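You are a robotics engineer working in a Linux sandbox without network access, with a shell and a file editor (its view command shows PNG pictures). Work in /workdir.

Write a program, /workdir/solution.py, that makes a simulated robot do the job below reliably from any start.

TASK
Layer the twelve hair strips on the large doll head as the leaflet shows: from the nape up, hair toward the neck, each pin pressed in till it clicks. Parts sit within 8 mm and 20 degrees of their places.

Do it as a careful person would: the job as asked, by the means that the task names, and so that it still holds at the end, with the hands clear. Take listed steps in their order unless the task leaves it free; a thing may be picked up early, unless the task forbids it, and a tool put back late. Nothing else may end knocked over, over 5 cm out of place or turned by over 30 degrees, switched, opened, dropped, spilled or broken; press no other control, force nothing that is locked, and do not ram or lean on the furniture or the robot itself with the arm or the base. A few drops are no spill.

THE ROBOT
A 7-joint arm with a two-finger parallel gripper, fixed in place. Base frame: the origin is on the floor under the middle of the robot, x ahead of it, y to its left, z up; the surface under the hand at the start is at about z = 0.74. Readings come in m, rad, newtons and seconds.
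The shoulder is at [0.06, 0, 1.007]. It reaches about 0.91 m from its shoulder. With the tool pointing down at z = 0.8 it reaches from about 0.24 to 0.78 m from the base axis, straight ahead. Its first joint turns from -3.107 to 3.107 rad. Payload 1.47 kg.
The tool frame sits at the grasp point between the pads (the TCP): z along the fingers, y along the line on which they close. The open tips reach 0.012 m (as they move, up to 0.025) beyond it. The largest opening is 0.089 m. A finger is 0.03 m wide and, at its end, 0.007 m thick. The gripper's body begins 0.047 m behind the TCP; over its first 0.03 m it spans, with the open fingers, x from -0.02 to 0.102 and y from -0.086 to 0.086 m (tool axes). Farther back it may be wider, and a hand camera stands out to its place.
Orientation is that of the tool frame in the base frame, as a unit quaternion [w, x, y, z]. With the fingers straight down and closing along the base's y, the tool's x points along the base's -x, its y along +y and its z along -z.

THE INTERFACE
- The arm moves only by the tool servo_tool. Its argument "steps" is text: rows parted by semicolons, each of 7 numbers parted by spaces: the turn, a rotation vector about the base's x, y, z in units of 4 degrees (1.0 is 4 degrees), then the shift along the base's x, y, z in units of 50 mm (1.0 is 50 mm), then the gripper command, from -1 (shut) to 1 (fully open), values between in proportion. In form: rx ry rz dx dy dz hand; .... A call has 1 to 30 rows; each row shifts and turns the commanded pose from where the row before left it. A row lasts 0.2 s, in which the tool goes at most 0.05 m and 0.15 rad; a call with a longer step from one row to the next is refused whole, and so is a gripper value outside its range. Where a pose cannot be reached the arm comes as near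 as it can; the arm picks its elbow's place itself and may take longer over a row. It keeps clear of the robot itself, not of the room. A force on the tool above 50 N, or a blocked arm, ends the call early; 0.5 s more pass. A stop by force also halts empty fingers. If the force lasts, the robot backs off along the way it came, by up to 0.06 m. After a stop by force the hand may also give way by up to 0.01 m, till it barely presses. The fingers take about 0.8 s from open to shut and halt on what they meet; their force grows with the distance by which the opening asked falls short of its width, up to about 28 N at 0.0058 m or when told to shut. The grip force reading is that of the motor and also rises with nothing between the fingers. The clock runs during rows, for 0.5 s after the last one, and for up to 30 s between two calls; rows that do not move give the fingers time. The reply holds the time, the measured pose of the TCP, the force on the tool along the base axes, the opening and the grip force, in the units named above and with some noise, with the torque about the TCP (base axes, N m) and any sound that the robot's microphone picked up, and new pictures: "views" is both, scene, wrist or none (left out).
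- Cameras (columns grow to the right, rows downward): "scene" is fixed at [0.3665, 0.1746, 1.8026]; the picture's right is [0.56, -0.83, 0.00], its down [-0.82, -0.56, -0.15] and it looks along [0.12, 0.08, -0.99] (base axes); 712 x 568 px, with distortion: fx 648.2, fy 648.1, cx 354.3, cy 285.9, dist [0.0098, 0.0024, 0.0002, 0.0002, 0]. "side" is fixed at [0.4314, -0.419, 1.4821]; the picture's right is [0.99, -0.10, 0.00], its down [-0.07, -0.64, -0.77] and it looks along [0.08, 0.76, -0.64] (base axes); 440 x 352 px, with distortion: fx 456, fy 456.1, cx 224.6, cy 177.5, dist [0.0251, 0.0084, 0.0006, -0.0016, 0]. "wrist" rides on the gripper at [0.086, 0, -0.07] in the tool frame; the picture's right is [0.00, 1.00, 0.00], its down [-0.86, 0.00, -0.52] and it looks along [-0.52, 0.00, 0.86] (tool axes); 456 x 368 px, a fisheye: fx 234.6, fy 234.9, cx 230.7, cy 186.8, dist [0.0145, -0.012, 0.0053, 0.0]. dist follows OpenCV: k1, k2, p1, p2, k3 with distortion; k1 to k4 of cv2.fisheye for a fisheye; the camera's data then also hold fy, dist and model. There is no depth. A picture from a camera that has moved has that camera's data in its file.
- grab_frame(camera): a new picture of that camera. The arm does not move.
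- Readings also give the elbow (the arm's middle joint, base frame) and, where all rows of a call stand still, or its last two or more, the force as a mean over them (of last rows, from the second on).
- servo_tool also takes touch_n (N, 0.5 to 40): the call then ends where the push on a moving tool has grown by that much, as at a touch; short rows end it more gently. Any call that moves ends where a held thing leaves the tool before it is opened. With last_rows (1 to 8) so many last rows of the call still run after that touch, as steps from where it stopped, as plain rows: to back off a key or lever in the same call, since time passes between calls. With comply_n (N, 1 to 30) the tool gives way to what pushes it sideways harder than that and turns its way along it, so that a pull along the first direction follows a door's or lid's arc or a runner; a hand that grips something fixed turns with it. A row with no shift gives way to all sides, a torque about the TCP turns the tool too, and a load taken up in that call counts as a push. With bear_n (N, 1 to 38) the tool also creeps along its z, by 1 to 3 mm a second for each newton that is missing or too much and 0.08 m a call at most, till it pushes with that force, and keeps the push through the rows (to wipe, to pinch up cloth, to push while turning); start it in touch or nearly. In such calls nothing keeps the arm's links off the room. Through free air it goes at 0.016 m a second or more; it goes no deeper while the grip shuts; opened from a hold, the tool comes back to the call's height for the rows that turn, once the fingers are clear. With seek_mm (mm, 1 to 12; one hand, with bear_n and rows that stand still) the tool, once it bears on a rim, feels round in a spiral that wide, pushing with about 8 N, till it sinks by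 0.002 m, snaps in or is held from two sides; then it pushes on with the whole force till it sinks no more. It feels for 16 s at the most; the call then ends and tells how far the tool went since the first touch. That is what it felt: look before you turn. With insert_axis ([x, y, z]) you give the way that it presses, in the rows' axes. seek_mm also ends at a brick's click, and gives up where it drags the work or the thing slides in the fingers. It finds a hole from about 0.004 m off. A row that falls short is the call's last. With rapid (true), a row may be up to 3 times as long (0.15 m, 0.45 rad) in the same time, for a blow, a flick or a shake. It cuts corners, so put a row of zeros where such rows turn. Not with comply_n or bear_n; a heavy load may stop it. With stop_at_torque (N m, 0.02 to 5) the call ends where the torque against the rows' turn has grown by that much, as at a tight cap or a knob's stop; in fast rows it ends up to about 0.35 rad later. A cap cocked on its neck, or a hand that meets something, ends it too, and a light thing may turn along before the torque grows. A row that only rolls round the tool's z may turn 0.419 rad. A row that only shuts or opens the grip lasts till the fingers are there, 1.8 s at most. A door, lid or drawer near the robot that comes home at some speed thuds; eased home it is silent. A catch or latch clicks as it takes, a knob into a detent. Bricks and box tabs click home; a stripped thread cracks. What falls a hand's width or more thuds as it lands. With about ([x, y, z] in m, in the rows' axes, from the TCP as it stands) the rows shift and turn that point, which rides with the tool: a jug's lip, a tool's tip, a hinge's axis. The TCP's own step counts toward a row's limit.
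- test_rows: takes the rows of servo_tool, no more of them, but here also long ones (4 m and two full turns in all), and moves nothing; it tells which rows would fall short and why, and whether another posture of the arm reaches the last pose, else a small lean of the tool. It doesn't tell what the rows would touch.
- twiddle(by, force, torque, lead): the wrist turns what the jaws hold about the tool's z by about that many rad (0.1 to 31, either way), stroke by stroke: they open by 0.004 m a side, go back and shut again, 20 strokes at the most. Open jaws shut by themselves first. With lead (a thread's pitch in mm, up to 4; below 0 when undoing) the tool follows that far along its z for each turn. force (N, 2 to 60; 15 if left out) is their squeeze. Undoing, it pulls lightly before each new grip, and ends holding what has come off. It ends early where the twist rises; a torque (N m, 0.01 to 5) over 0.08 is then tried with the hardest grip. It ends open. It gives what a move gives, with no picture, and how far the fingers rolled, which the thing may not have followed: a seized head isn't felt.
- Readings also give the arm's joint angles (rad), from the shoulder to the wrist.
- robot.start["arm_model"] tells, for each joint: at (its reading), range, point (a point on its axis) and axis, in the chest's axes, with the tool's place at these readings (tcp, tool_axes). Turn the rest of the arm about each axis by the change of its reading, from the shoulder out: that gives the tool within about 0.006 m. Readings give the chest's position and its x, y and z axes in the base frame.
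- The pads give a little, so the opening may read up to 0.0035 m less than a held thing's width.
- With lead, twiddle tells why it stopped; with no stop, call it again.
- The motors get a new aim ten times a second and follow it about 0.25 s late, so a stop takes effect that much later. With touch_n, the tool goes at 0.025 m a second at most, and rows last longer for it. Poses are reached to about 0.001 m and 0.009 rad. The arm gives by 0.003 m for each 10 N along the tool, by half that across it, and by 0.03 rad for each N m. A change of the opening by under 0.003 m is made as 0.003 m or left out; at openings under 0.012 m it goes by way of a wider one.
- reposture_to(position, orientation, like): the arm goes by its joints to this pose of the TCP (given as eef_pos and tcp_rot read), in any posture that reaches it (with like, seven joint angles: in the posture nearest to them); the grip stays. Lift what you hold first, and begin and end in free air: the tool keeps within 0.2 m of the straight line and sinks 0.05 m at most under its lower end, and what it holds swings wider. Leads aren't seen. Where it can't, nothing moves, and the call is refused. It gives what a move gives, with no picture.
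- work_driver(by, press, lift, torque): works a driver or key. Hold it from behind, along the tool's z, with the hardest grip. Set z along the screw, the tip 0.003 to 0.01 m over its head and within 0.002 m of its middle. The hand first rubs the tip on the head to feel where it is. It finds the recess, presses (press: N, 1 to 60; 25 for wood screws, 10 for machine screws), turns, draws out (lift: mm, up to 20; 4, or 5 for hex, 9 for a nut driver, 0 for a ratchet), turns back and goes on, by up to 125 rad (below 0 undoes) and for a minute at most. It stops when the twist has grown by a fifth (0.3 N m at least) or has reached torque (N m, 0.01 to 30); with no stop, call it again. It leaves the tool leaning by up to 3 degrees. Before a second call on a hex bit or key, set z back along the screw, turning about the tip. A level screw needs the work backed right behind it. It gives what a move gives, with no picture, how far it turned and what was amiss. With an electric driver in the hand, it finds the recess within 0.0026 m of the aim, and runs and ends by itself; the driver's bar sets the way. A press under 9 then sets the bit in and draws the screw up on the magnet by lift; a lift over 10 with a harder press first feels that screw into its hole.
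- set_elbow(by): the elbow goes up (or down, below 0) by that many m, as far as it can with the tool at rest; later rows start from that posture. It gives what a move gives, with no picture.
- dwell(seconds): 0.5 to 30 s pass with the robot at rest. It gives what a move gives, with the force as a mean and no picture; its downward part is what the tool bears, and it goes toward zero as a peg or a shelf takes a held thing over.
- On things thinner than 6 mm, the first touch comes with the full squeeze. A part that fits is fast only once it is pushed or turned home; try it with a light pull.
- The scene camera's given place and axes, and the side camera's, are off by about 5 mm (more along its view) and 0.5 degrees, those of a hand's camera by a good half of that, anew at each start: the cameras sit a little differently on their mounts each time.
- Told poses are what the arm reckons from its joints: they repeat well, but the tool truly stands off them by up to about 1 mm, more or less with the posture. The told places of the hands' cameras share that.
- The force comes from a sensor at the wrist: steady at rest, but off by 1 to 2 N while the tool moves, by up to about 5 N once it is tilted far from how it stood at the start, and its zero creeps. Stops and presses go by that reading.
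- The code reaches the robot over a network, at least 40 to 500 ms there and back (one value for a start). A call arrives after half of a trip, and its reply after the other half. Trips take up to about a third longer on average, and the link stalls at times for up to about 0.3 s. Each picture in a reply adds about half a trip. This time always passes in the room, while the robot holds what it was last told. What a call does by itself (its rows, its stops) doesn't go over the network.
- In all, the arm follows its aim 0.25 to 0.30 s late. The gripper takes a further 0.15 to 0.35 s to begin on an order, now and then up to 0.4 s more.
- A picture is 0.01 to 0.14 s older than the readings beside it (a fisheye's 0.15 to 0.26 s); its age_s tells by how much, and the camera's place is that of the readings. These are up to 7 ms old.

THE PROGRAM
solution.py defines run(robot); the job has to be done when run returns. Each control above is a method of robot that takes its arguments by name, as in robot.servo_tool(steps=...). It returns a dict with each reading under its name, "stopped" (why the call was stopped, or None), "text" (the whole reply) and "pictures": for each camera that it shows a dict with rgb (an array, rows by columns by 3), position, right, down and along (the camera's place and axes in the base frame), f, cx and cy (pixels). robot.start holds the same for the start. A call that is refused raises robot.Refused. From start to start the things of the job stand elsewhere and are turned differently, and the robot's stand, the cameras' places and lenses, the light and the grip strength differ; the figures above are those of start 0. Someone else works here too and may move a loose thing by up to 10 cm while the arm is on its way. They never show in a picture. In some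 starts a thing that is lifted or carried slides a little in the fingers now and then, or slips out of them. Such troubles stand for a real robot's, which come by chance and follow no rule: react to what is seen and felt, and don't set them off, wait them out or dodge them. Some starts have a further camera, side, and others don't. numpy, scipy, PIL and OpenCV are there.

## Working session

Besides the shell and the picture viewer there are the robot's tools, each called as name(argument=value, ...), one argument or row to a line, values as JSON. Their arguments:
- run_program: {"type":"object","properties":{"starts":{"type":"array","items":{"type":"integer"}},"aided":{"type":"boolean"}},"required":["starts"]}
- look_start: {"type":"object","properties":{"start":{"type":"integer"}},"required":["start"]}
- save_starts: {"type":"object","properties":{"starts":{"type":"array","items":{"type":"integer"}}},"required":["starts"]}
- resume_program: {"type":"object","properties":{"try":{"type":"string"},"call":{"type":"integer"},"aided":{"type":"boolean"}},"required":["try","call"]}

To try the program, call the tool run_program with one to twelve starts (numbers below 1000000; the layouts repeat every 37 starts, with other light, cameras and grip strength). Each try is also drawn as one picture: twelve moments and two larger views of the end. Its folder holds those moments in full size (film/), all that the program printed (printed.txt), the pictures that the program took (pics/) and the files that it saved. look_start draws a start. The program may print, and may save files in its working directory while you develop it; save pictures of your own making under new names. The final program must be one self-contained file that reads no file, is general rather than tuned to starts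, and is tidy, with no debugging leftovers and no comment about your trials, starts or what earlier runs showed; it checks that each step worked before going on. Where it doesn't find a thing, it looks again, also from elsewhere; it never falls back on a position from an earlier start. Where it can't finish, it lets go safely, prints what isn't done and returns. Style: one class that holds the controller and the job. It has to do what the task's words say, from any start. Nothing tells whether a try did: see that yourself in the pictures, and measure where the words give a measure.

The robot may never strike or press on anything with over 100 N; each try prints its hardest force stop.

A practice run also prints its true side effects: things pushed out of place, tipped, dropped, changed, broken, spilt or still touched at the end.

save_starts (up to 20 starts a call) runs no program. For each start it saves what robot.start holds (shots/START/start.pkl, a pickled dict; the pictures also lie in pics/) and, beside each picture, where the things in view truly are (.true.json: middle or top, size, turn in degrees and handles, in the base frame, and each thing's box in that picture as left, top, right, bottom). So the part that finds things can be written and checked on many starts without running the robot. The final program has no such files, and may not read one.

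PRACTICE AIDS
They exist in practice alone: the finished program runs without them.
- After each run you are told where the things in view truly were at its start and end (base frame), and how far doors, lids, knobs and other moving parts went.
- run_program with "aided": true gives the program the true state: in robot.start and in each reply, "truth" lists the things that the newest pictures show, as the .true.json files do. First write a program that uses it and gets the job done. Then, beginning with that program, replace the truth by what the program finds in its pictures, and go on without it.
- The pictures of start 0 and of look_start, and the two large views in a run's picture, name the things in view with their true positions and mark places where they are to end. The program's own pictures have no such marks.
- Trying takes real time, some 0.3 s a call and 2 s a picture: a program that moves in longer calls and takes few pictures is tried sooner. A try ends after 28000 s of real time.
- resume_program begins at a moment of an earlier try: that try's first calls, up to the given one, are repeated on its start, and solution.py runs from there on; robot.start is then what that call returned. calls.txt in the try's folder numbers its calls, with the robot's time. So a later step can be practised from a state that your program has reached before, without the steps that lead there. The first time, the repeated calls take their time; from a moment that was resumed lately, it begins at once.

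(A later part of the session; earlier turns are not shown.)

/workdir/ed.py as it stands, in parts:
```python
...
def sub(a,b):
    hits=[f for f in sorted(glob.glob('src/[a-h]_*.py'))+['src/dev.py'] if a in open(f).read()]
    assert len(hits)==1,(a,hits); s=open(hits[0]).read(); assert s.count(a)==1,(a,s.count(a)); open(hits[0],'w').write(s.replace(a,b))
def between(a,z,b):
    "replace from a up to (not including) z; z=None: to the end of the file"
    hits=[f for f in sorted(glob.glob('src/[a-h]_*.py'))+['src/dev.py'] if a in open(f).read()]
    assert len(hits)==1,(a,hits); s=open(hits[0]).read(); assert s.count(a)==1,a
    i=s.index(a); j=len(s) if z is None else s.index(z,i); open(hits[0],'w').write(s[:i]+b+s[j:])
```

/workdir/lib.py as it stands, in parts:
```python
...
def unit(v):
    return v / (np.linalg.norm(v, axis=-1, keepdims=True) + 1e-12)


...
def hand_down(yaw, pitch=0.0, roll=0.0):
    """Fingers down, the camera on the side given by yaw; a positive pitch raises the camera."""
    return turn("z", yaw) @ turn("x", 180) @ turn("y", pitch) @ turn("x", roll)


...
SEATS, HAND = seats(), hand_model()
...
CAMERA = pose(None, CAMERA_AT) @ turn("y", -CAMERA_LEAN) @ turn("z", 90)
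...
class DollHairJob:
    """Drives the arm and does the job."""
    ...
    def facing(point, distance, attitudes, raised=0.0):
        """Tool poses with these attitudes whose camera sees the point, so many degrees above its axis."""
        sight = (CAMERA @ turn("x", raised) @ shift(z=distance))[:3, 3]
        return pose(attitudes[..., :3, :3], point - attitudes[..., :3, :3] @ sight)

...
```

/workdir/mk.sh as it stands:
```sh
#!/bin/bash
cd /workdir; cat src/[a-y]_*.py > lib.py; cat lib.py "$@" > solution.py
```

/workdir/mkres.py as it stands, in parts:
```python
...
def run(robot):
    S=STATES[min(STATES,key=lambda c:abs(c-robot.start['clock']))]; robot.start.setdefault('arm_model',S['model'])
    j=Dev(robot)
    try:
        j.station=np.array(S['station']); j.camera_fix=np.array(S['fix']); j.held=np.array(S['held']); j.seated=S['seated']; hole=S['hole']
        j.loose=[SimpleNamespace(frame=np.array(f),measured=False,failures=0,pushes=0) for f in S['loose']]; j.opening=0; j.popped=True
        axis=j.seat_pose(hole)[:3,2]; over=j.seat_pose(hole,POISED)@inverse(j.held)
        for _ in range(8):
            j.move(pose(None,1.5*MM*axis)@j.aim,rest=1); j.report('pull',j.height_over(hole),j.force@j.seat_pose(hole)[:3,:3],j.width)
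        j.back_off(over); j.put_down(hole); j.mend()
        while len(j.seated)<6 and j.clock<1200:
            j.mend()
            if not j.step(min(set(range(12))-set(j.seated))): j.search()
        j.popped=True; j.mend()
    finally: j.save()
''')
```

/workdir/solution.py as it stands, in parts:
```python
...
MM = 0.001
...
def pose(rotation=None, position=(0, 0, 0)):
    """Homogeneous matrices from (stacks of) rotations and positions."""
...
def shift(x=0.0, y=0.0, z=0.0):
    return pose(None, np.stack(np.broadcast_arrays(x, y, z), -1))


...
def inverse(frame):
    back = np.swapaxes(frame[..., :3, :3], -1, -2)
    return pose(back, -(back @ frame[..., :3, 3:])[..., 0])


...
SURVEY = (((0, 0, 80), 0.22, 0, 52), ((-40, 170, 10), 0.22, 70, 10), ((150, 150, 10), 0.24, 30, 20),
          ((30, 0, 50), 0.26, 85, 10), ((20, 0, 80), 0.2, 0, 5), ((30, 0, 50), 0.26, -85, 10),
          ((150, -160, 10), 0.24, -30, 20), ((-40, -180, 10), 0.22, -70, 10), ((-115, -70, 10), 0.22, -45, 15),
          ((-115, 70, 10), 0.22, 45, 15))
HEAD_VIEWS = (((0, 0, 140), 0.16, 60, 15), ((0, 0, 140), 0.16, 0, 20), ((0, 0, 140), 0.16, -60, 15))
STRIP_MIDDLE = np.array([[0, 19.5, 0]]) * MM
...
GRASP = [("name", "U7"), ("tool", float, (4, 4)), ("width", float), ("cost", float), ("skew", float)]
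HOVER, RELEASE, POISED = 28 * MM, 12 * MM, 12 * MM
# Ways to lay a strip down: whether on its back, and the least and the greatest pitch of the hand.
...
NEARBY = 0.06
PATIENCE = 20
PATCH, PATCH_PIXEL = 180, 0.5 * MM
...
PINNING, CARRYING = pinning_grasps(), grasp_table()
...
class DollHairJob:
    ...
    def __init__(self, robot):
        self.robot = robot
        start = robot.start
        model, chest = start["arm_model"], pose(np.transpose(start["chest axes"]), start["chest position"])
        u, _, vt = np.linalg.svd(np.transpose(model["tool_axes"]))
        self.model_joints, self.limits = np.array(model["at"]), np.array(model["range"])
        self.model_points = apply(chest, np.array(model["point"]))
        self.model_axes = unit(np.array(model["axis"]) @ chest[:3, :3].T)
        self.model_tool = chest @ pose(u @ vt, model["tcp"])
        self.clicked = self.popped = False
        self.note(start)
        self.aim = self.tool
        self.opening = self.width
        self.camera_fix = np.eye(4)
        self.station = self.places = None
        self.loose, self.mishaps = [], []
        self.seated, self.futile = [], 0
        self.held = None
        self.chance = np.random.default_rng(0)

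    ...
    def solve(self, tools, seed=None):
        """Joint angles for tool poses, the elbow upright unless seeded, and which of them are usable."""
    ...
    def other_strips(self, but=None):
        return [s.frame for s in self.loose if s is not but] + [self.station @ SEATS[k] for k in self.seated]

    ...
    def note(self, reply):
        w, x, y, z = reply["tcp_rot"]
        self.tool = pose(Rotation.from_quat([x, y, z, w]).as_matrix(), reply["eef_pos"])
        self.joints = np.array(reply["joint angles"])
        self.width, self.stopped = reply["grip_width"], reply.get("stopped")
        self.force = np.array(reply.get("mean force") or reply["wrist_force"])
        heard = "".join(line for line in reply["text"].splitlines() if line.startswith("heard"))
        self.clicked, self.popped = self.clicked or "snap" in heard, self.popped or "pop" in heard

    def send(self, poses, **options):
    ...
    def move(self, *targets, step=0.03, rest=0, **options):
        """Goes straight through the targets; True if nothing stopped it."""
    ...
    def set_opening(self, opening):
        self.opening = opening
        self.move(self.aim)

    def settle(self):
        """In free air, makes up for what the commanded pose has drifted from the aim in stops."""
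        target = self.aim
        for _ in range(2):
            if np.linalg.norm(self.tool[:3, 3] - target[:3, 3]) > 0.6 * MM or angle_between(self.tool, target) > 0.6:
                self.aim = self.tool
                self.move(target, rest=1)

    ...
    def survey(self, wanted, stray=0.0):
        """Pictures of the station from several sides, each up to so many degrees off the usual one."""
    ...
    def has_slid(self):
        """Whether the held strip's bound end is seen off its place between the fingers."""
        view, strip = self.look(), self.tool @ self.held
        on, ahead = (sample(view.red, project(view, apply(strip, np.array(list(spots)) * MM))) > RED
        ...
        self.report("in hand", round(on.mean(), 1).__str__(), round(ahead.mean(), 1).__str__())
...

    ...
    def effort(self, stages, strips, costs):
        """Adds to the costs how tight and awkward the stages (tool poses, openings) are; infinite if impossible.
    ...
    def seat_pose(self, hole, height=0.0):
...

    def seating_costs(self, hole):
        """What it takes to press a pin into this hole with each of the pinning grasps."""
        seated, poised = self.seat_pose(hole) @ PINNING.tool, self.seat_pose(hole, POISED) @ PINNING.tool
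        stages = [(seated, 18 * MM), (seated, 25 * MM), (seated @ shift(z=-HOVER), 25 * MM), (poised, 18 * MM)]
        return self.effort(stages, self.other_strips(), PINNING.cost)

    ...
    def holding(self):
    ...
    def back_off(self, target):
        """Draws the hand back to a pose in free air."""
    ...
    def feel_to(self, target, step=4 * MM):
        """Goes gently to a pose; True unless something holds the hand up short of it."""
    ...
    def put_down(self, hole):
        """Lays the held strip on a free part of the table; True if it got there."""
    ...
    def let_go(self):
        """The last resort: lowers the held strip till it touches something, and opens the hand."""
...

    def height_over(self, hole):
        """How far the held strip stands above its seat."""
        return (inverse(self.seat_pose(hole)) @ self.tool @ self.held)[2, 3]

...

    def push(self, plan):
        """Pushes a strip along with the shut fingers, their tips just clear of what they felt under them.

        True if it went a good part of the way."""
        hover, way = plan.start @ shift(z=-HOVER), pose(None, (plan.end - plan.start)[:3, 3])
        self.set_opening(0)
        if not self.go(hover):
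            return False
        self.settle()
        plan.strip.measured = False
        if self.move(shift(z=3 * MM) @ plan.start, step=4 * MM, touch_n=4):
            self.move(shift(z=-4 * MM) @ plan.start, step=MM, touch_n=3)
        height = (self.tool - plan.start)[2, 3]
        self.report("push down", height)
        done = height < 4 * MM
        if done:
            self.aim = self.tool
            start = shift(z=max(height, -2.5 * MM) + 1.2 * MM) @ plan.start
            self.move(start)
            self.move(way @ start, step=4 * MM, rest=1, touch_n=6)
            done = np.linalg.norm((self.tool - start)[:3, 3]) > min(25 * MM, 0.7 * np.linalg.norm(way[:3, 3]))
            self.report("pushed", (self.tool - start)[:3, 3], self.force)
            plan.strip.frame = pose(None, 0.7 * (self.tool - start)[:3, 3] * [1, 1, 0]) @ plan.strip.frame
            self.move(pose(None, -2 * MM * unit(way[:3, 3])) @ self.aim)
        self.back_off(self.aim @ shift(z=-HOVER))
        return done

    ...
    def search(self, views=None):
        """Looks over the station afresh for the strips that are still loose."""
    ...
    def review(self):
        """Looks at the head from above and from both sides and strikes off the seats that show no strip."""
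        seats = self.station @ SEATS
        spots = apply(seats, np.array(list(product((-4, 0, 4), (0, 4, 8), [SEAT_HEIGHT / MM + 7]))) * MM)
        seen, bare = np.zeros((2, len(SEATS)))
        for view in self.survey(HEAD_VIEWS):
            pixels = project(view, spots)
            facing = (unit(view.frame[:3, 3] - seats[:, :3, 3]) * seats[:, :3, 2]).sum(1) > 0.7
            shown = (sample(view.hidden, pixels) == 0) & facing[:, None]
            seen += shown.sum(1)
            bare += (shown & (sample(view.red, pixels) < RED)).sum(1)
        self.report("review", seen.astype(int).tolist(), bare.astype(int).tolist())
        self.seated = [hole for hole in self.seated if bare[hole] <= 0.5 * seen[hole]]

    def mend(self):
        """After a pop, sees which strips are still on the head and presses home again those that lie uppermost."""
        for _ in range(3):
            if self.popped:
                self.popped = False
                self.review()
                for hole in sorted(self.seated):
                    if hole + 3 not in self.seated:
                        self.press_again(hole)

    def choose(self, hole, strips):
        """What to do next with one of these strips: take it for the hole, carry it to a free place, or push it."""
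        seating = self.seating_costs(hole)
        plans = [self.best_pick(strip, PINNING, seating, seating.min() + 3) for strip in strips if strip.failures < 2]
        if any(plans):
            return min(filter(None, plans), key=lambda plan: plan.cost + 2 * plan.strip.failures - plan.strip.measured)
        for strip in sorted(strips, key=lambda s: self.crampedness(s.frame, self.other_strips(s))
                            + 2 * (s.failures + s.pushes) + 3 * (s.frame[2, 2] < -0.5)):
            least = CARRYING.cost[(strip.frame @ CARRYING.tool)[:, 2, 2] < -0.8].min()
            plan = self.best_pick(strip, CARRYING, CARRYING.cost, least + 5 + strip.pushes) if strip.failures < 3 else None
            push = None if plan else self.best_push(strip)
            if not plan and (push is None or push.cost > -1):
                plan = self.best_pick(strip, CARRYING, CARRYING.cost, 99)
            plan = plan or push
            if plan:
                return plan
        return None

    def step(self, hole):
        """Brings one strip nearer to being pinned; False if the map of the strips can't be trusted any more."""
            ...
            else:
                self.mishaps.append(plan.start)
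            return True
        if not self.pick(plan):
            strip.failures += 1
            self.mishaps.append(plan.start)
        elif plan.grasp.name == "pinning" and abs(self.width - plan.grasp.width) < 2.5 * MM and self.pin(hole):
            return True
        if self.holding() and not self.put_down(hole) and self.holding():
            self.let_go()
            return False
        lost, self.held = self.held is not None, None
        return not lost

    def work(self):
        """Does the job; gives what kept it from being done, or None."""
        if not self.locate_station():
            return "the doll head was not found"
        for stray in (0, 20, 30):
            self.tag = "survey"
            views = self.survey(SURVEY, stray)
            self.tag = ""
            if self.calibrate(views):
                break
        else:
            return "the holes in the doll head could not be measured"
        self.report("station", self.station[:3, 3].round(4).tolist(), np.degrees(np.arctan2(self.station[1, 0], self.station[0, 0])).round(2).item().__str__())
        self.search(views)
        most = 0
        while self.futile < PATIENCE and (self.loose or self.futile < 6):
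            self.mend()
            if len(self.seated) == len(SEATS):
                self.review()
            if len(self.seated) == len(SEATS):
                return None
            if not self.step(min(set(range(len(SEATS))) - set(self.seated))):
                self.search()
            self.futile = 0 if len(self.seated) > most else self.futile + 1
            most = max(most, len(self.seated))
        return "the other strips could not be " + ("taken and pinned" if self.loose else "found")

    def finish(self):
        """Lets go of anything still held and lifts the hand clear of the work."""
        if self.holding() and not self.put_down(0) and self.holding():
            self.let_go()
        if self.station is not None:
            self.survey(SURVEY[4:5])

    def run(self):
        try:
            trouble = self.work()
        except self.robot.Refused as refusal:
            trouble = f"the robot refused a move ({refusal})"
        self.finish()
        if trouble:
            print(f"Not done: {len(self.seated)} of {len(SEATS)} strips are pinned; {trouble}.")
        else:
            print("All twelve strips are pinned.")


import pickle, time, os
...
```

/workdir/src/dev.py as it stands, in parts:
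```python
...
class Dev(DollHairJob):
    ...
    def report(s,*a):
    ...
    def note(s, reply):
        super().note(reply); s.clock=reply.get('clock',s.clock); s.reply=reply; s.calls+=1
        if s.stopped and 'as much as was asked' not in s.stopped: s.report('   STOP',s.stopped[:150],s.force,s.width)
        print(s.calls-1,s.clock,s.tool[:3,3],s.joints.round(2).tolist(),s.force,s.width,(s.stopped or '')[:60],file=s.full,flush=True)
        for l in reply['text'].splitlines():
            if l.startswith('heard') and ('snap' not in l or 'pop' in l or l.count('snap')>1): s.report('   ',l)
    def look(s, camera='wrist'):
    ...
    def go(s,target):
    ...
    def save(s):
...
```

```bash
cd /workdir; ls runs | tail -30; cat runs/017_start108/notes.txt | cut -c1-170; echo; cat runs/018_start104/notes.txt | cut -c1-170
```

```text
014_start56
014_start57
014_start61
014_start65
015_start74
015_start76
015_start77
015_start79
015_start80
015_start81
015_start83
015_start86
015_start87
015_start88
015_start89
015_start91
016_start100
016_start103
016_start104
016_start105
016_start106
016_start107
016_start108
016_start109
016_start95
016_start96
016_start97
016_start99
017_start108
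018_start104
227/0     heard: pop
228/1 pull 0.5mm [-98.6mm -3.4 -0.6] 17.8mm
230/2 pull 1.7mm [-0.7 -4.2 -1.1] 17.8mm
231/3 pull 3.5mm [0.5 -2.8 0.4] 17.8mm
232/4 pull 4.9mm [0.3 -1.7 -0.2] 17.8mm
234/5 pull 6.4mm [-0.1 -0.1 41.3mm] 17.8mm
236/6 pull 7.4mm [-0.1 88.3mm 46.9mm] 17.8mm
237/7 pull 8.9mm [0.2 0.3 -82.7mm] 17.8mm
238/8 pull 10.8mm [-0.3 0.4 -0.3] 17.8mm
255/16 put <623.7 -122.3 748.2 y60 t9> 0.3mm pitch 2 fall 1 <624.2 -122.0 743.8 y60 t18>
290/37 review [0, 21, 0, 18, 27, 18, 18, 27, 27, 0, 27, 0] [0, 21, 0, 18, 27, 18, 18, 27, 27, 0, 27, 0]
309/46     heard: pop
309/46 again 0 18.5mm [-25.3mm -0.6 1.7]
317/51 press 1.7mm [5.0 0.6 18.0] snap
344/67 review [0, 21, 0, 18, 27, 18, 18, 27, 27, 0, 27, 0] [0, 21, 0, 18, 27, 18, 18, 27, 27, 0, 27, 0]
362/75 again 0 17.8mm [-0.5 -0.6 -0.3]
377/84 press -4.0mm [6.7 1.9 23.6] NO CLICK
380/86     heard: pop, thud
402/99 review [0, 21, 0, 18, 27, 18, 18, 27, 27, 0, 27, 0] [0, 21, 0, 18, 27, 18, 18, 27, 27, 0, 27, 0]
424/110 again 0 0.0mm [-0.3 -81.3mm -0.3]
442/121 press -3.9mm [12.3 4.5 32.2] NO CLICK
477/140 inspect 2 17.8 <623.0 -121.5 743.8 y60 t18> <624.2 -122.0 743.8 y60 t18>
477/140 PIN 1 at [163, 31, 4] hair -30 tilt 18 fails 0 hand 11,1 cost 0.3 lean -7
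499/150 grip pinning 18.0mm 17.8mm
519/161 in hand 1.0 0.0
522/162 touch 5.9mm [0.1 -0.9 0.6]
532/163    STOP stopped in row 3: it sank and bears again, or is held from two sides; the commanded pose is now the measured one [-3.1 0.2 6.4] 17.8mm
532/163 seek -0.9mm ['the tool went since the first touch: [0.0016, 0.0008, -0.0009]']
532/163 press -0.9mm [8.9mm -1.2 7.5] snap
558/177 inspect 2 20.3 <323.4 61.0 743.9 y-165 t18> <323.4 60.3 744.0 y-163 t17>
558/177 PIN 2 at [-136, 213, 4] hair 105 tilt 18 fails 0 hand 11,1 cost 1.3 lean -7
574/183 grip pinning 18.0mm 17.8mm
586/190 in hand 1.0 0.0
591/191 touch 0.1mm [-0.5 67.7mm 0.3]
596/194 press -1.5mm [-1.8 2.3 14.3] snap
622/207 inspect 2 20.3 <578.6 -183.9 743.7 y35 t18> <578.1 -183.7 743.6 y36 t18>
622/207 PIN 3 at [119, -32, 4] hair -55 tilt 18 fails 0 hand 25,0 cost 0.1 lean 7
637/213 grip pinning 18.0mm 17.8mm
653/222 in hand 1.0 0.0
658/223 touch 0.8mm [-0.4 0.5 1.3]
668/229 press -0.4mm [7.1 4.0 18.5] snap
698/246 inspect 2 23.7 <548.9 -86.9 743.9 y-105 t18> <548.3 -86.5 743.6 y-105 t18>
698/246 PIN 4 at [89, 65, 4] hair 165 tilt 18 fails 0 hand 4,1 cost 1.6 lean -14
718/256 grip pinning 18.0mm 17.8mm
734/266 in hand 1.0 0.0
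739/267 touch 0.5mm [-0.7 -0.4 0.5]
747/272 press -1.1mm [2.3 5.9 20.1] snap
774/287 inspect 2 17.1 <605.6 62.7 743.9 y-62 t18> <605.4 62.5 743.6 y-62 t18>
774/287 CARRY at [146, 215, 4] hair -152 tilt 18 fails 0 hand -5,1 cost 2.5 hair skew 0
792/295 grip hair 26.6mm 26.2mm
808/303 put <640.1 -196.1 747.4 y-0 t9> -0.4mm pitch -13 fall 0 <639.5 -196.8 743.8 y-0 t18>
829/316 inspect 2 21.3 <640.8 -196.3 743.9 y1 t18> <639.5 -196.8 743.8 y-0 t18>
829/316 PIN 5 at [181, -44, 4] hair -89 tilt 18 fails 0 hand 18,-1 cost 0.1 lean 0
849/325 grip pinning 18.0mm 17.8mm
867/335 in hand 1.0 0.0
872/336 touch -0.4mm [-46.7mm -1.0 0.2]
880/341 press -1.7mm [-0.8 5.6 19.5] snap
905/355 review [0, 27, 0, 27, 27, 27, 27, 27, 27, 9, 27, 9] [0, 0, 0, 0, 0, 0, 27, 27, 27, 9, 27, 9]
924/364 again 3 17.8mm [-0.9 0.4 0.2]
942/375 press -4.0mm [6.0 4.8 27.4] NO CLICK
943/376     heard: pop
958/384 again 4 17.8mm [-1.3 -0.3 -47.6mm]
971/392 press -4.0mm [1.6 4.9 22.2] NO CLICK
991/403 again 5 17.8mm [0.5 -0.2 0.3]
1006/412 press -4.2mm [57.6mm 6.6 24.4] NO CLICK
1007/413     heard: pop
1034/428 review [0, 27, 0, 27, 27, 27, 27, 27, 27, 9, 27, 9] [0, 0, 0, 0, 0, 0, 27, 27, 27, 9, 27, 9]
1053/437 again 3 17.8mm [-1.3 -46.6mm 0.4]
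1069/447 press -4.1mm [5.8 4.5 24.1] NO CLICK
1071/448     heard: pop
1086/456 again 4 17.8mm [0.4 76.7mm 0.4]
1101/465 press -4.0mm [4.2 7.7 26.5] NO CLICK
1120/476 again 5 17.8mm [0.3 -34.7mm -0.3]
1135/485 press -4.1mm [-1.1 7.3 25.3] NO CLICK
1164/501 review [0, 27, 0, 27, 27, 27, 27, 27, 27, 9, 27, 9] [0, 0, 0, 0, 0, 0, 27, 27, 27, 9, 27, 9]
1190/514 again 4 17.8mm [0.2 99.7mm -0.1]
1205/523 press -4.2mm [6.2 7.6 25.0] NO CLICK
1206/524     heard: pop
1221/532 again 5 17.8mm [-0.2 0.3 0.1]
1236/541 press -4.3mm [-3.3 8.2 27.3] NO CLICK
1238/542     heard: pop

205/1 pull -1.1mm [5.9 8.6 10.3] 17.9mm
206/2 pull -1.1mm [6.4 7.6 5.5] 17.9mm
207/3 pull -1.0mm [4.7 6.4 2.0] 17.9mm
208/4 pull -1.0mm [4.4 6.2 29.7mm] 17.9mm
210/5 pull -0.9mm [3.7 3.8 -6.4] 17.9mm
211/6 pull -0.9mm [4.3 2.9 -9.5] 17.9mm
212/7     heard: pop
212/7 pull 6.0mm [3.0 3.4 1.0] 17.9mm
213/8 pull 7.7mm [0.2 0.7 -54.4mm] 17.9mm
231/19 put <566.9 436.3 747.8 y105 t9> -0.1mm pitch -5 fall 1 <567.4 436.5 743.8 y105 t18>
257/38 review [0, 18, 0, 18, 27, 18, 18, 27, 18, 0, 27, 0] [0, 18, 0, 18, 27, 18, 18, 27, 18, 0, 27, 0]
272/46 again 0 18.2mm [-68.6mm 0.3 0.3]
279/51 press -0.4mm [5.3 3.3 16.8] snap
302/63 inspect 2 21.8 <566.5 436.1 743.8 y105 t18> <567.4 436.5 743.8 y105 t18>
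302/63 PIN 1 at [149, 61, 4] hair -30 tilt 18 fails 0 hand 11,-1 cost 0.5 lean -7
316/69 grip pinning 18.0mm 17.9mm
334/80 in hand 1.0 0.0
337/81 touch 4.3mm [1.0 -0.6 0.2]
345/87 press -1.0mm [3.0 1.8 15.8] snap
369/100 inspect 2 21.9 <708.5 174.6 738.9 y137 t5> <708.5 174.8 738.9 y137 t5>
369/100 PIN 2 at [64, -225, -1] hair 2 tilt 5 fails 0 hand 5,-2 cost 1.7 lean -0
386/109 grip pinning 18.0mm 17.9mm
404/119 in hand 1.0 0.0
408/120 touch 4.1mm [0.3 84.0mm -0.2]
416/126 press -2.0mm [-1.7 4.2 14.0] snap
437/139 inspect 2 31.1 <501.5 537.5 750.5 y9 t2> <501.8 536.5 750.5 y9 t3>
437/139 PIN 3 at [174, 178, 11] hair -126 tilt 2 fails 0 hand 13,2 cost 0.8 lean 14
450/145 grip pinning 18.0mm 17.9mm
464/155 in hand 1.0 0.0
467/156 touch 0.9mm [-0.4 0.2 0.7]
475/162 press -0.7mm [6.6 7.6 17.5] snap
499/177 inspect 2 23.5 <525.2 92.4 744.0 y-141 t17> <525.3 92.1 743.7 y-142 t18>
499/177 PIN 4 at [-123, -153, 4] hair 83 tilt 17 fails 0 hand 10,-2 cost 1.4 lean -7
510/182 grip pinning 18.0mm 17.9mm
520/188 in hand 1.0 0.0
524/189 touch 1.9mm [0.2mm -0.3 -0.7]
530/194 press -1.2mm [1.8 1.6 12.3] snap
551/208 inspect 2 23.7 <281.0 365.0 743.7 y-26 t18> <281.5 364.9 743.7 y-26 t18>
551/208 PIN 5 at [-104, 212, 4] hair -161 tilt 18 fails 0 hand 18,-0 cost 2.5 lean 0
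565/216 grip pinning 18.0mm 17.9mm
573/221 in hand 1.0 0.0
577/222 touch 2.7mm [1.1 -1.5 -1.3]
586/229 press -1.2mm [-0.9 5.4 16.4] snap
605/242 review [0, 27, 0, 18, 27, 27, 27, 27, 27, 9, 27, 9] [0, 0, 0, 0, 0, 0, 27, 27, 27, 9, 27, 9]
616/247 again 3 17.9mm [-0.5 -0.2 0.2]
629/257 press -4.2mm [6.9 5.1 20.9] NO CLICK
644/267 again 4 17.9mm [0.6 -0.1 69.0mm]
657/277 press -4.6mm [4.5 6.1 22.6] NO CLICK
658/278     heard: pop
672/288 again 5 17.9mm [1.3 -0.4 0.3]
686/298 press -4.3mm [-2.7 9.2 23.9] NO CLICK
687/299     heard: pop
707/313 review [0, 27, 0, 18, 27, 27, 27, 27, 27, 9, 27, 9] [0, 0, 0, 0, 0, 0, 27, 27, 27, 9, 27, 9]
718/318 again 3 17.9mm [-0.2 -0.4 42.7mm]
731/328 press -4.5mm [7.6 5.2 21.3] NO CLICK
744/337 again 4 17.9mm [42.3mm 0.2 -71.5mm]
751/342 press 0.2mm [2.1 7.9 15.4] snap
767/354 again 5 17.9mm [-0.3 -0.1 0.3]
780/364 press -4.2mm [-5.1 7.2 23.0] NO CLICK
781/365     heard: pop
800/378 review [0, 27, 0, 18, 27, 18, 27, 27, 27, 9, 27, 9] [0, 0, 0, 0, 0, 0, 27, 27, 27, 9, 27, 9]
813/385 again 3 17.9mm [-0.9 -0.4 23.9mm]
826/395 press -4.9mm [7.8 5.9 21.8] NO CLICK
839/404 again 4 17.9mm [0.3 -26.0mm 25.9mm]
852/413 press -4.0mm [4.2 7.2 21.0] NO CLICK
869/426 again 5 17.9mm [1.0 -0.5 0.2]
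883/436 press -4.0mm [-2.2 8.5 22.6] NO CLICK
884/437     heard: pop
```

```bash
cd /workdir; grep -h "heard" runs/01[3-6]_*/notes.txt | sed 's/.*heard/heard/' | sort | uniq -c; for r in 016_start104 016_start108; do echo $r; grep -n -B14 -A6 "pop" runs/$r/notes.txt | cut -c1-150; done; ls runs/016_start108; sed -n 80,100p runs/016_start108/calls.txt | cut -c1-200
```

```text
      1 heard: pop
      2 heard: thud
016_start104
016_start108
2-57/29 search 12 0 [16, 25, 27, 27, 29, 29, 30, 31, 31, 33, 35, 36]
3-96/37 inspect 2 29.5 <501.5 -338.3 750.7 y150 t3> <501.7 -338.3 750.3 y149 t0>
4-96/37 PIN 0 at [42, -186, 11] hair 60 tilt 3 fails 0 hand -1,2 cost 0.0 lean -0
5-112/43 grip pinning 18.0mm 17.8mm
6-127/50 in hand 1.0 0.0
7-131/51 touch 5.6mm [-1.1 -1.6 0.4]
8-149/52 seek 0.2mm ['the tool went since the first touch: [0.0015, -0.001, -0.0003]']
9-154/55 press -1.0mm [-2.5 3.2 15.4] snap
10-179/70 inspect 2 21.5 <642.6 -93.9 743.9 y66 t18> <642.1 -93.7 743.6 y66 t18>
11-179/70 PIN 1 at [183, 58, 4] hair -24 tilt 18 fails 0 hand 11,1 cost 0.4 lean -7
12-195/78 grip pinning 18.0mm 17.8mm
13-209/84 in hand 1.0 0.0
14-213/85 touch 4.9mm [0.3 -0.4 -99.4mm]
15-225/92 press -0.6mm [3.5 2.9 22.3] snap
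16:227/93     heard: pop
17-258/111 review [0, 18, 0, 18, 27, 18, 18, 27, 27, 0, 27, 0] [0, 0, 0, 18, 27, 18, 18, 27, 27, 0, 27, 0]
18-276/120 inspect 2 19.5 <323.3 60.9 743.8 y-165 t18> <323.4 60.3 744.0 y-163 t17>
19-276/120 PIN 2 at [-136, 213, 4] hair 105 tilt 18 fails 0 hand 18,1 cost 1.0 lean -0
20-296/129 grip pinning 18.0mm 17.8mm
21-309/136 in hand 1.0 0.0
22-314/137 touch 3.3mm [-0.6 -1.0 -31.6mm]
calls.txt
film
film.png
full.txt
log.pkl
notes.txt
pics
printed.txt
solution.py
80 199.8 s servo_tool
81 204.4 s reposture_to
82 207.7 s servo_tool
83 209.2 s servo_tool
84 210.0 s grab_frame
85 213.3 s servo_tool
86 215.0 s servo_tool
87 216.7 s servo_tool
88 218.4 s servo_tool
89 220.1 s servo_tool
90 221.8 s servo_tool
91 223.5 s servo_tool
92 225.1 s servo_tool
93 226.6 s servo_tool
94 228.6 s servo_tool
95 230.0 s servo_tool
96 231.7 s servo_tool
97 233.2 s servo_tool
98 235.8 s reposture_to
99 237.3 s servo_tool
100 238.8 s servo_tool
```

```bash
cd /workdir; awk '$1>=84 && $1<=96' runs/016_start108/full.txt | sed 's/\[[^]]*,[^]]*\]//' | cut -c1-120; grep -n "PIN 0" -A16 runs/016_start104/notes.txt | cut -c1-130 | head -24; awk '$1>=88 && $1<=100' runs/016_start104/full.txt | sed 's/\[[^]]*,[^]]*\]//'| cut -c1-120; grep -h " press " runs/01[56]_*/notes.txt | sed 's/mm\b/e-3/g; s/[][]//g' | awk '{print $3*1000,$4,$5,$6}' > /tmp/p.txt; python -c "
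import numpy as np
a=np.loadtxt('/tmp/p.txt'); print(len(a)); print(np.percentile(a,[0,5,25,50,75,95,100],axis=0).round(1)); print(np.percentile(np.hypot(a[:,1],a[:,2]),[0,5,25,50,75,95,100]).round(1))"
```

```text
85 213.3 [ 0.4277 -0.1523  0.9184]  [0.6 0.2 0.1] 0.0178 stopped in row 10: the force on the tool changed by as much 
86 215.0 [ 0.4279 -0.1524  0.9181]  [-0.2  0.2  2.6] 0.0178 
87 216.7 [ 0.4286 -0.1524  0.917 ]  [-0.1  0.3  3.9] 0.0178 
88 218.4 [ 0.43   -0.1526  0.9154]  [-0.8 -0.6  4.2] 0.0178 
89 220.1 [ 0.4304 -0.1527  0.915 ]  [-2.   1.1  6.6] 0.0178 
90 221.8 [ 0.4307 -0.1525  0.9147]  [-4.9  0.8 10.1] 0.0178 
91 223.5 [ 0.431  -0.1526  0.9145]  [-7.9  2.3 13.6] 0.0178 
92 225.1 [ 0.4314 -0.1528  0.914 ]  [-12.8   3.4  18.3] 0.0178 
93 226.6 [ 0.4302 -0.1523  0.9148]  [ 2.3 -0.3  3.1] 0.0178 
94 228.6 [ 0.4294 -0.1522  0.9124]  [ 0.22 -0.37  0.09] 0.0248 
95 230.0 [ 0.4191 -0.1521  0.9392]  [ 0.1  0.  -0.5] 0.0248 
96 231.7 [ 0.4192 -0.1521  0.9392]  [-0.08  0.12 -0.44] 0.0 
4:83/40 PIN 0 at [159, -38, 4] hair 26 tilt 18 fails 0 hand 11,0 cost 0.5 lean -7
5-98/46 grip pinning 18.0mm 17.9mm
6-110/52 in hand 1.0 0.0
7-114/53 touch -0.4mm [0.2 -0.7 0.6]
8-122/59 press -1.9mm [8.1 3.7 21.0] snap
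9-151/78 inspect 2 22.7 <606.2 436.9 743.6 y120 t18> <606.7 436.4 743.7 y120 t18>
10-151/78 PIN 1 at [177, 33, 4] hair -15 tilt 18 fails 0 hand 4,0 cost 1.7 lean -14
11-166/84 grip pinning 18.0mm 17.9mm
12-180/92 in hand 1.0 0.0
13-183/93 touch 6.5mm [70.7mm 0.1 -55.1mm]
14-200/94 seek 0.2mm ['the tool went since the first touch: [0.0022, 0.0038, -0.0037]']
15-203/96 press -1.0mm [6.3 10.2 17.4] snap
16-229/116 review [0, 18, 0, 9, 27, 18, 18, 27, 18, 0, 27, 0] [0, 0, 0, 9, 27, 18, 18, 27, 18, 0, 27, 0]
17-245/124 inspect 2 22.2 <708.1 174.6 738.7 y137 t5> <708.5 174.8 738.9 y137 t5>
18-245/124 PIN 2 at [64, -225, -1] hair 2 tilt 5 fails 0 hand 5,1 cost 1.5 lean -0
19-263/134 grip pinning 18.0mm 17.9mm
20-276/142 in hand 1.0 0.0
88 174.6 [0.4646 0.2487 0.9663]  [-0.1  0.2 -0.6] 0.0179 
89 175.7 [0.4645 0.2486 0.9676]  [-0.3  0.3 -0.6] 0.0179 
90 178.7 [0.4799 0.2648 0.9254]  [-0.6  0.  -0.2] 0.0179 
91 179.8 [0.4809 0.2648 0.9253]  [-0.5  0.   0.1] 0.0179 
93 182.6 [0.4825 0.2669 0.9202]  [-0.6  0.   0. ] 0.0179 stopped in row 7: the force on the tool changed by as much a
94 199.9 [0.4853 0.2709 0.9144]  [-3.19 -2.93  6.63] 0.0179 
95 201.3 [0.4856 0.2709 0.9143]  [-14.2  -7.2   7.9] 0.0179 
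96 202.6 [0.4853 0.2714 0.9132]  [-17.1  -7.7  10.7] 0.0179 
97 203.8 [0.4852 0.2714 0.9131]  [-13.8  -5.1   6.8] 0.0179 
98 206.0 [0.4852 0.2714 0.9131]  [-0.87 -0.08 -0.05] 0.0247 
99 207.1 [0.4865 0.2685 0.9404]  [-0.5 -0.4 -0.4] 0.0247 
100 208.3 [0.4819 0.2687 0.9399]  [-0.3 -0.3  0.1] 0.0247 
290
[[ -5.1 -16.2 -11.    1.7]
 [ -2.8  -4.3  -4.8  13.5]
 [ -2.1  -1.7  -0.2  14.9]
 [ -1.6   0.2   2.2  15.9]
 [ -1.1   2.6   4.3  16.8]
 [ -0.5   6.3   6.6  18.4]
 [  0.2   9.3  14.6  34. ]]
[ 0.2  1.   2.9  4.7  6.3  9.4 16.2]
```

```bash
cd /workdir; cat > t53.py <<'E'
from lib import *
np.set_printoptions(precision=2,suppress=True,linewidth=160)
for yaw,pitch in ((60,15),(0,20),(60,0),(120,0),(110,5),(100,5),(90,0),(90,5)):
    tool=DollHairJob.facing(np.array([0,0,.14]),0.16,hand_down(yaw,pitch),8)
    eye=(tool@CAMERA)[:3,3]
    print(yaw,pitch,eye,tool[:3,3],(unit(eye-SEATS[:,:3,3])*SEATS[:,:3,2]).sum(1))
E
./mk.sh; OMP_NUM_THREADS=1 python t53.py; cat t16.py; cat ed.py
```

```text
60 15 [0.01 0.02 0.3 ] [-0.02 -0.04  0.21] [0.5  0.72 0.62 0.68 0.94 0.82 0.7  0.98 0.84 0.54 0.84 0.67]
0 20 [0.01 0.   0.3 ] [-0.05  0.    0.2 ] [0.57 0.74 0.57 0.76 0.95 0.76 0.77 0.99 0.77 0.6  0.84 0.6 ]
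60 0 [0.03 0.05 0.29] [-0.01 -0.02  0.22] [0.29 0.59 0.62 0.48 0.83 0.87 0.55 0.93 0.95 0.45 0.85 0.82]
120 0 [-0.03  0.05  0.29] [ 0.01 -0.02  0.22] [0.46 0.83 0.85 0.54 0.93 0.95 0.47 0.85 0.85 0.26 0.62 0.58]
110 5 [-0.02  0.05  0.29] [ 0.01 -0.03  0.21] [0.47 0.8  0.79 0.58 0.94 0.93 0.54 0.9  0.87 0.34 0.7  0.62]
100 5 [-0.01  0.05  0.29] [ 0.01 -0.03  0.21] [0.44 0.77 0.77 0.57 0.93 0.93 0.54 0.91 0.89 0.36 0.73 0.66]
90 0 [0.   0.06 0.29] [-0.   -0.02  0.22] [0.35 0.7  0.76 0.49 0.88 0.95 0.48 0.89 0.94 0.33 0.73 0.72]
90 5 [-0.    0.05  0.29] [-0.   -0.03  0.21] [0.41 0.73 0.74 0.55 0.91 0.92 0.55 0.92 0.91 0.39 0.76 0.7 ]
from dv import *
import time
lay=pickle.load(open('lay.pkl','rb'))
for s in map(int,sys.argv[1:]):
    j=offline(s); j.report=lambda *a:None; j.station=lay[s]['station']; j.loose=[SimpleNamespace(frame=f,failures=0,pushes=0,measured=False) for f in lay[s]['strips']]; out=[]
    for n in range(30):
        k=len(j.seated)
        if k==12: break
        t0=time.time(); p=j.choose(k,j.loose)
        if p is None: out.append('NONE'); break
        st=p.strip; tilt=np.degrees(np.arccos(st.frame[2,2]))
        if p.grasp is None:
            f=st.frame[None]; way=(p.end-p.start)[:3,3]; L=np.linalg.norm(way)
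            for d in np.arange(1,L/0.005+0.5)*0.005: e=(pose(None,way/L*d)@p.start)[None]; f=j.pushed(f,e,way[None]/L)[0]
            w=lambda f:'%d,%d'%tuple(apply(inverse(j.station)@f,STRIP_MIDDLE)[0,:2]*1e3); out.append('push%.0f(%s>%s %.0fs)'%(tilt,w(st.frame),w(f[0]),time.time()-t0)); st.frame=f[0]; st.pushes+=1; continue
        j.loose=[x for x in j.loose if x is not st]
        if p.grasp.name=='pinning': j.seated.append(k); out.append('%d:%.0f'%(k,np.degrees(np.arctan2(-p.grasp.tool[1,2],-p.grasp.tool[2,2])))); continue
        j.held=inverse(p.grasp.tool); j.width=p.grasp.width; t1=time.time(); W=min((laying(p.grasp.tool[None],np.array([j.width]),*q) for q in PUTS),key=lambda w:w.poor[0]); T=j.best_puts(k,W)
        if not len(T): out.append('NOPUT'); break
        F=T[0][0]@j.held; j.held=None; t2=np.degrees(np.arccos(F[2,2]))
        c=apply(F,STRIP_MIDDLE)[0]; yaw=np.degrees(np.arctan2(-F[0,1],F[1,1])); base=shift(c[0],c[1],0.74)@turn('z',yaw)@shift(y=-0.019)
        if t2<25 or abs(F[2,1])>0.6 or W.on_back: fr=T[0][1]
        else:
            R=turn('y',-74.5*np.sign(F[2,0]))@turn('x',6); R=shift(z=-apply(R,STRIP_BODY)[:,2].min())@R; fr=base@R
        j.loose.append(SimpleNamespace(frame=fr,failures=0,pushes=0,measured=False))
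        out.append('[%.0f>%.0f %s%d c%.1f %.1fs+%.1fs]'%(tilt,t2,p.grasp.name,p.grasp.skew,p.cost,t1-t0,time.time()-t1))
    print('L%d'%s,' '.join(out),flush=True)
import glob
def sub(a,b):
    hits=[f for f in sorted(glob.glob('src/[a-h]_*.py'))+['src/dev.py'] if a in open(f).read()]
    assert len(hits)==1,(a,hits); s=open(hits[0]).read(); assert s.count(a)==1,(a,s.count(a)); open(hits[0],'w').write(s.replace(a,b))
def between(a,z,b):
    "replace from a up to (not including) z; z=None: to the end of the file"
    hits=[f for f in sorted(glob.glob('src/[a-h]_*.py'))+['src/dev.py'] if a in open(f).read()]
    assert len(hits)==1,(a,hits); s=open(hits[0]).read(); assert s.count(a)==1,a
    i=s.index(a); j=len(s) if z is None else s.index(z,i); open(hits[0],'w').write(s[:i]+b+s[j:])
```

```bash
cd /workdir; cat > /tmp/e.py <<'E'
import sys; sys.path.insert(0,'/workdir')
from ed import *
sub('HEAD_VIEWS = (((0, 0, 140), 0.16, 60, 15), ((0, 0, 140), 0.16, 0, 20), ((0, 0, 140), 0.16, -60, 15))',
    'HEAD_VIEWS = [((0, 0, 140), 0.18, yaw, 3) for yaw in (105, 45, -45, -105)]')
sub('PATIENCE = 20','PATIENCE, MOST_STEPS = 20, 150')
sub('''        self.clicked = self.popped = False
''','''        self.clicked, self.latched = False, 0
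''')
sub('''        self.clicked, self.popped = self.clicked or "snap" in heard, self.popped or "pop" in heard
''','''        self.clicked = self.clicked or "snap" in heard
        self.latched += heard.count("snap") - heard.count("pop")
''')
sub('''        return [s.frame for s in self.loose if s is not but] + [self.station @ SEATS[k] for k in self.seated]''',
'''        """The poses of the known strips, leaving out one that is loose or the one in a hole."""
        return [s.frame for s in self.loose if s is not but] + [self.station @ SEATS[k] for k in self.seated if k != but]''')
sub('''        return self.effort(stages, self.other_strips(), PINNING.cost)''','''        return self.effort(stages, self.other_strips(hole), PINNING.cost)''')
between('''    def height_over(self, hole):''','''    def push(self, plan):''','''    def set_aside(self, hole):
        """Lays down what the hand still holds; False if a strip has got to an unknown place."""
        if self.holding() and not self.put_down(hole) and self.holding():
            self.let_go()
            return False
        lost, self.held = self.held is not None, None
        return not lost

    def height_over(self, hole):
        """How far the held strip stands above its seat."""
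        return (inverse(self.seat_pose(hole)) @ self.tool @ self.held)[2, 3]

    def press(self, hole):
        """Feels the held strip's pin into the hole, pushes till it clicks or the force is up, and eases off."""
        axis, free, self.clicked = self.seat_pose(hole)[:3, 2], self.force, False
        self.move(self.seat_pose(hole, -4 * MM) @ inverse(self.held), step=1.2 * MM, touch_n=3)
        self.report("touch", self.height_over(hole), (self.force - free) @ self.seat_pose(hole)[:3, :3])
        if self.height_over(hole) > 5 * MM:
            self.move(self.aim, rest=2, bear_n=12, seek_mm=4, insert_axis=(-axis).tolist())
            self.report("seek", self.height_over(hole), [l for l in self.reply["text"].splitlines() if "since" in l])
            self.aim = self.tool
        while not self.clicked and (self.force - free) @ axis < 30 and self.height_over(hole) > -4 * MM:
            self.move(pose(None, -2 * MM * axis) @ self.aim, step=MM, rest=1)
        self.report("press", self.height_over(hole), (self.force - free) @ self.seat_pose(hole)[:3, :3], "snap" if self.clicked else "NO CLICK")
        self.move(pose(None, ((self.tool - self.aim)[:3, 3] @ axis) * axis) @ self.aim, rest=1)

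    def draw_out(self, hole):
        """Pulls the held strip straight out of the hole; True if it came along."""
        self.move(pose(None, (POISED + 2 * MM) * self.seat_pose(hole)[:3, 2]) @ self.aim, step=1.5 * MM, rest=1)
        self.report("drawn out", self.height_over(hole), self.force, self.width, self.latched)
        return self.holding()

    def pin(self, hole):
        """Presses the held strip's pin into a hole; True if it clicked and was left there."""
        overs = np.array([self.seat_pose(hole, height) @ inverse(self.held) for height in (0.06, 0.04, 0.022, POISED)])
        if not any(self.holding() and self.go(over) for over in overs[self.solve(overs)[1]]):
            return False
        if not (self.move(overs[-1], step=5 * MM, rest=1, touch_n=10) and self.holding()):
            return False
        self.settle()
        if self.futile < 3 and self.has_slid():
            return False
        latched = self.latched
        self.press(hole)
        # After a pop this strip or a neighbour is loose again, so it isn't left on the head either.
        if self.latched <= latched and (self.draw_out(hole) or not self.clicked):
            self.back_off(overs[-1])
            return False
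        self.held = None
        self.set_opening(SEAT_OPENING)
        self.back_off(self.aim @ shift(z=-HOVER))
        self.seated.append(hole)
        return True

    def unpin(self, hole):
        """Takes a strip off the head and lays it down; False if the map of the strips can't be trusted any more."""
        grasp = PINNING.tool[self.seating_costs(hole).argmin()]
        tool = self.seat_pose(hole, 1.5 * MM) @ grasp
        hover = tool @ shift(z=-HOVER)
        self.report("UNPIN", hole, self.latched)
        self.set_opening(SEAT_OPENING)
        if self.go(hover):
            self.settle()
            if self.feel_to(tool):
                self.set_opening(0)
                self.held = inverse(grasp)
                if self.draw_out(hole):
                    self.seated.remove(hole)
                    return self.set_aside(hole)
                self.held = None
            self.back_off(hover)
        self.review()
        return False

''')
sub('HOVER, RELEASE, POISED = 28 * MM, 12 * MM, 12 * MM','HOVER, RELEASE, POISED, SEAT_OPENING = 28 * MM, 12 * MM, 12 * MM, 25 * MM')
sub('stages = [(seated, 18 * MM), (seated, 25 * MM), (seated @ shift(z=-HOVER), 25 * MM), (poised, 18 * MM)]',
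    'stages = [(seated, 18 * MM), (seated, SEAT_OPENING), (seated @ shift(z=-HOVER), SEAT_OPENING), (poised, 18 * MM)]')
between('''    def mend(self):''','''    def choose(self, hole, strips):''','')
sub('"""Looks at the head from above and from both sides and strikes off the seats that show no strip."""','"""Looks at the head from all round and strikes off the seats that show no strip."""')
sub('''        if self.holding() and not self.put_down(hole) and self.holding():
            self.let_go()
            return False
        lost, self.held = self.held is not None, None
        return not lost

    def work(self):''','''        return self.set_aside(hole)

    def work(self):''')
between('''        self.search(views)
        most = 0''','''    def run(self):''','''        self.search(views)
        return self.pin_all()

    def pin_all(self):
        """Fills the holes in their order. While fewer pins are latched than strips sit on the head,
        it takes the strips off again, the last first, till the loose one is off too."""
        for _ in range(MOST_STEPS):
            count = len(self.seated)
            if self.latched < count:
                trusted = self.unpin(self.seated[-1])
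            elif count < len(SEATS):
                trusted = self.step(min(set(range(len(SEATS))) - set(self.seated)))
            else:
                self.review()
                if len(self.seated) == count:
                    return None
                trusted = False
            if not trusted:
                self.search()
            self.futile = self.futile + 1 if len(self.seated) == count else 0
            if self.futile >= (PATIENCE if self.loose else 6):
                break
        if self.latched < len(self.seated):
            return "one of them has come loose and could not be pinned afresh"
        return "the others could not be " + ("taken and pinned" if self.loose else "found")

    def finish(self):
        """Lets go of anything still held and lifts the hand clear of the work."""
        self.set_aside(0)
        if self.station is not None:
            self.survey(SURVEY[4:5])

''')
sub('''strips are pinned; {trouble}.")''','''strips are on the head; {trouble}.")''')
sub('''            if l.startswith('heard') and ('snap' not in l or 'pop' in l or l.count('snap')>1): s.report('   ',l)''','''            if l.startswith('heard') and l.strip()!='heard: snap': s.report('   ',l,'latched',s.latched)''')
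E
python /tmp/e.py; python - <<'E'
s=open('/workdir/mkres.py').read()
a=s.index("j.opening=0; j.popped=True"); b=s.index("    finally: j.save()")
s=s[:a]+"""j.opening=0; j.latched=1
        over=j.seat_pose(hole,POISED)@inverse(j.held)
        j.draw_out(hole); j.back_off(over); j.set_aside(hole)
        def go_on(n):
            for _ in range(30):
                if j.latched<len(j.seated): ok=j.unpin(j.seated[-1])
                elif len(j.seated)<n: ok=j.step(min(set(range(12))-set(j.seated)))
                else: break
                if not ok: j.search()
        go_on(6); j.review()
        for _ in range(4):
            if not j.unpin(j.seated[-1]): j.search()
        j.review(); go_on(6); j.review()
"""+s[b:]
open('/workdir/mkres.py','w').write(s)
E
./mk.sh; OMP_NUM_THREADS=1 python mkres.py; ./mk.sh src/dev.py src/x7.py; python -c "import ast;ast.parse(open('solution.py').read())"; nproc; (OMP_NUM_THREADS=1 nohup python t16.py $(seq 0 2 36) > p_even.txt 2>&1 &) ; (OMP_NUM_THREADS=1 nohup python t16.py $(seq 1 2 36) > p_odd.txt 2>&1 &); sleep 5
```

```text
2
```

resume_program(
  try="016_start104",
  call=97,
)

```text
start 104: the program ran to its end; ended at 1106 s after 524 calls; force stops 0; side effects: none; picture: runs/019_start104/film.png
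truly, at the start (base frame, m): pinned hair strip middle [0.62, 0.282, 0.744], turned -56.0 degrees; pinned hair strip middle [0.501, 0.538, 0.751], turned 9.0 degrees; pinned hair strip middle [0.402, 0.326, 0.748], turned -22.0 degrees; pinned hair strip middle [0.28, 0.365, 0.744], turned -26.0 degrees; pinned hair strip middle [0.412, 0.189, 0.747], turned -171.0 degrees; pinned hair strip middle [0.643, 0.375, 0.744], turned 161.0 degrees; pinned hair strip middle [0.488, 0.398, 0.744], turned 115.0 degrees; pinned hair strip middle [0.557, 0.366, 0.744], turned 69.0 degrees; pinned hair strip middle [0.524, 0.093, 0.744], turned -142.0 degrees; pinned hair strip middle [0.606, 0.437, 0.744], turned 120.0 degrees; pinned hair strip middle [0.708, 0.175, 0.74], turned 137.0 degrees; pinned hair strip middle [0.56, 0.204, 0.751], turned 36.0 degrees; doll eye box middle [0.258, 0.428, 0.748], turned 39.0 degrees; teal mailer right front ear middle [0.117, 0.56, 0.741], turned to -0.0 degrees (shut 90.0, open 0.0)
truly, at the end (base frame, m): pinned hair strip middle [0.62, 0.282, 0.744], turned -56.0 degrees; pinned hair strip middle [0.461, 0.291, 0.881], turned -54.0 degrees; pinned hair strip middle [0.402, 0.326, 0.748], turned -22.0 degrees; pinned hair strip middle [0.482, 0.267, 0.889], turned -46.0 degrees; pinned hair strip middle [0.412, 0.189, 0.747], turned -171.0 degrees; pinned hair strip middle [0.493, 0.234, 0.869], turned -31.0 degrees; pinned hair strip middle [0.488, 0.398, 0.744], turned 115.0 degrees; pinned hair strip middle [0.557, 0.366, 0.744], turned 69.0 degrees; pinned hair strip middle [0.506, 0.246, 0.881], turned -37.0 degrees; pinned hair strip middle [0.469, 0.254, 0.876], turned -44.0 degrees; pinned hair strip middle [0.449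, 0.278, 0.869], turned -59.0 degrees; pinned hair strip middle [0.56, 0.204, 0.751], turned 36.0 degrees; lace card middle [0.334, 0.507, 0.748], turned 48.0 degrees; doll eye box middle [0.258, 0.428, 0.748], turned 39.0 degrees; leaflet middle [0.741, 0.526, 0.873], turned -45.0 degrees; doll hairbrush middle [0.425, 0.595, 0.748], turned 43.0 degrees
truly, parts that move: teal mailer right front ear turns from 90 (shut) to 0 (open) degrees: -0 at the start, -0 to -0 on the way, -0 at the end; teal mailer right inner wall turns from 90 (shut) to 0 (open) degrees: 0 at the start, 0 to 0 on the way, 0 at the end; teal mailer right wall top turns from 90 (shut) to 0 (open) degrees: 0 at the start, 0 to 0 on the way, 0 at the end
```

resume_program(
  try="016_start108",
  call=93,
)

```text
start 108: the program ran to its end; ended at 2059 s after 870 calls; force stops 0; side effects: none; picture: runs/020_start108/film.png
truly, at the start (base frame, m): pinned hair strip middle [0.606, 0.064, 0.744], turned -62.0 degrees; pinned hair strip middle [0.462, 0.04, 0.748], turned -46.0 degrees; pinned hair strip middle [0.643, -0.093, 0.744], turned 67.0 degrees; pinned hair strip middle [0.329, -0.081, 0.744], turned -63.0 degrees; pinned hair strip middle [0.324, 0.061, 0.744], turned -165.0 degrees; pinned hair strip middle [0.414, -0.053, 0.751], turned 179.0 degrees; pinned hair strip middle [0.502, -0.338, 0.751], turned 150.0 degrees; pinned hair strip middle [0.351, -0.328, 0.749], turned 157.0 degrees; pinned hair strip middle [0.488, -0.235, 0.744], turned -166.0 degrees; pinned hair strip middle [0.549, -0.086, 0.744], turned -105.0 degrees; pinned hair strip middle [0.332, -0.16, 0.748], turned -162.0 degrees; pinned hair strip middle [0.579, -0.183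, 0.744], turned 36.0 degrees; leaflet middle [0.796, -0.152, 0.873], turned -90.0 degrees; cracked eye middle [0.45, -0.49, 0.757], turned -90.0 degrees
truly, at the end (base frame, m): pinned hair strip middle [0.566, -0.161, 0.751], turned -103.0 degrees; pinned hair strip middle [0.462, 0.04, 0.748], turned -46.0 degrees; pinned hair strip middle [0.414, -0.182, 0.869], turned -77.0 degrees; pinned hair strip middle [0.414, -0.121, 0.868], turned -105.0 degrees; pinned hair strip middle [0.432, -0.12, 0.881], turned -99.0 degrees; pinned hair strip middle [0.414, -0.053, 0.751], turned 179.0 degrees; pinned hair strip middle [0.412, -0.152, 0.876], turned -91.0 degrees; pinned hair strip middle [0.351, -0.328, 0.749], turned 157.0 degrees; pinned hair strip middle [0.488, -0.235, 0.744], turned -166.0 degrees; pinned hair strip middle [0.432, -0.184, 0.881], turned -81.0 degrees; pinned hair strip middle [0.332, -0.16, 0.748], turned -162.0 degrees; pinned hair strip middle [0.43, -0.152, 0.889], turned -89.0 degrees; lace card middle [0.495, 0.122, 0.748], turned 3.0 degrees; doll eye box middle [0.385, 0.12, 0.748], turned -6.0 degrees; leaflet middle [0.796, -0.152, 0.873], turned -90.0 degrees; doll hairbrush middle [0.621, 0.12, 0.748], turned -2.0 degrees
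truly, parts that move: teal mailer right inner wall turns from 90 (shut) to 0 (open) degrees: 0 at the start, 0 to 0 on the way, 0 at the end; teal mailer right front ear turns from 90 (shut) to 0 (open) degrees: -0 at the start, -0 to -0 on the way, -0 at the end; teal mailer right wall top turns from 90 (shut) to 0 (open) degrees: 0 at the start, 0 to 0 on the way, 0 at the end; teal mailer right lid wing turns from 90 (shut) to 0 (open) degrees: 0 at the start, 0 to 0 on the way, 0 at the end
```

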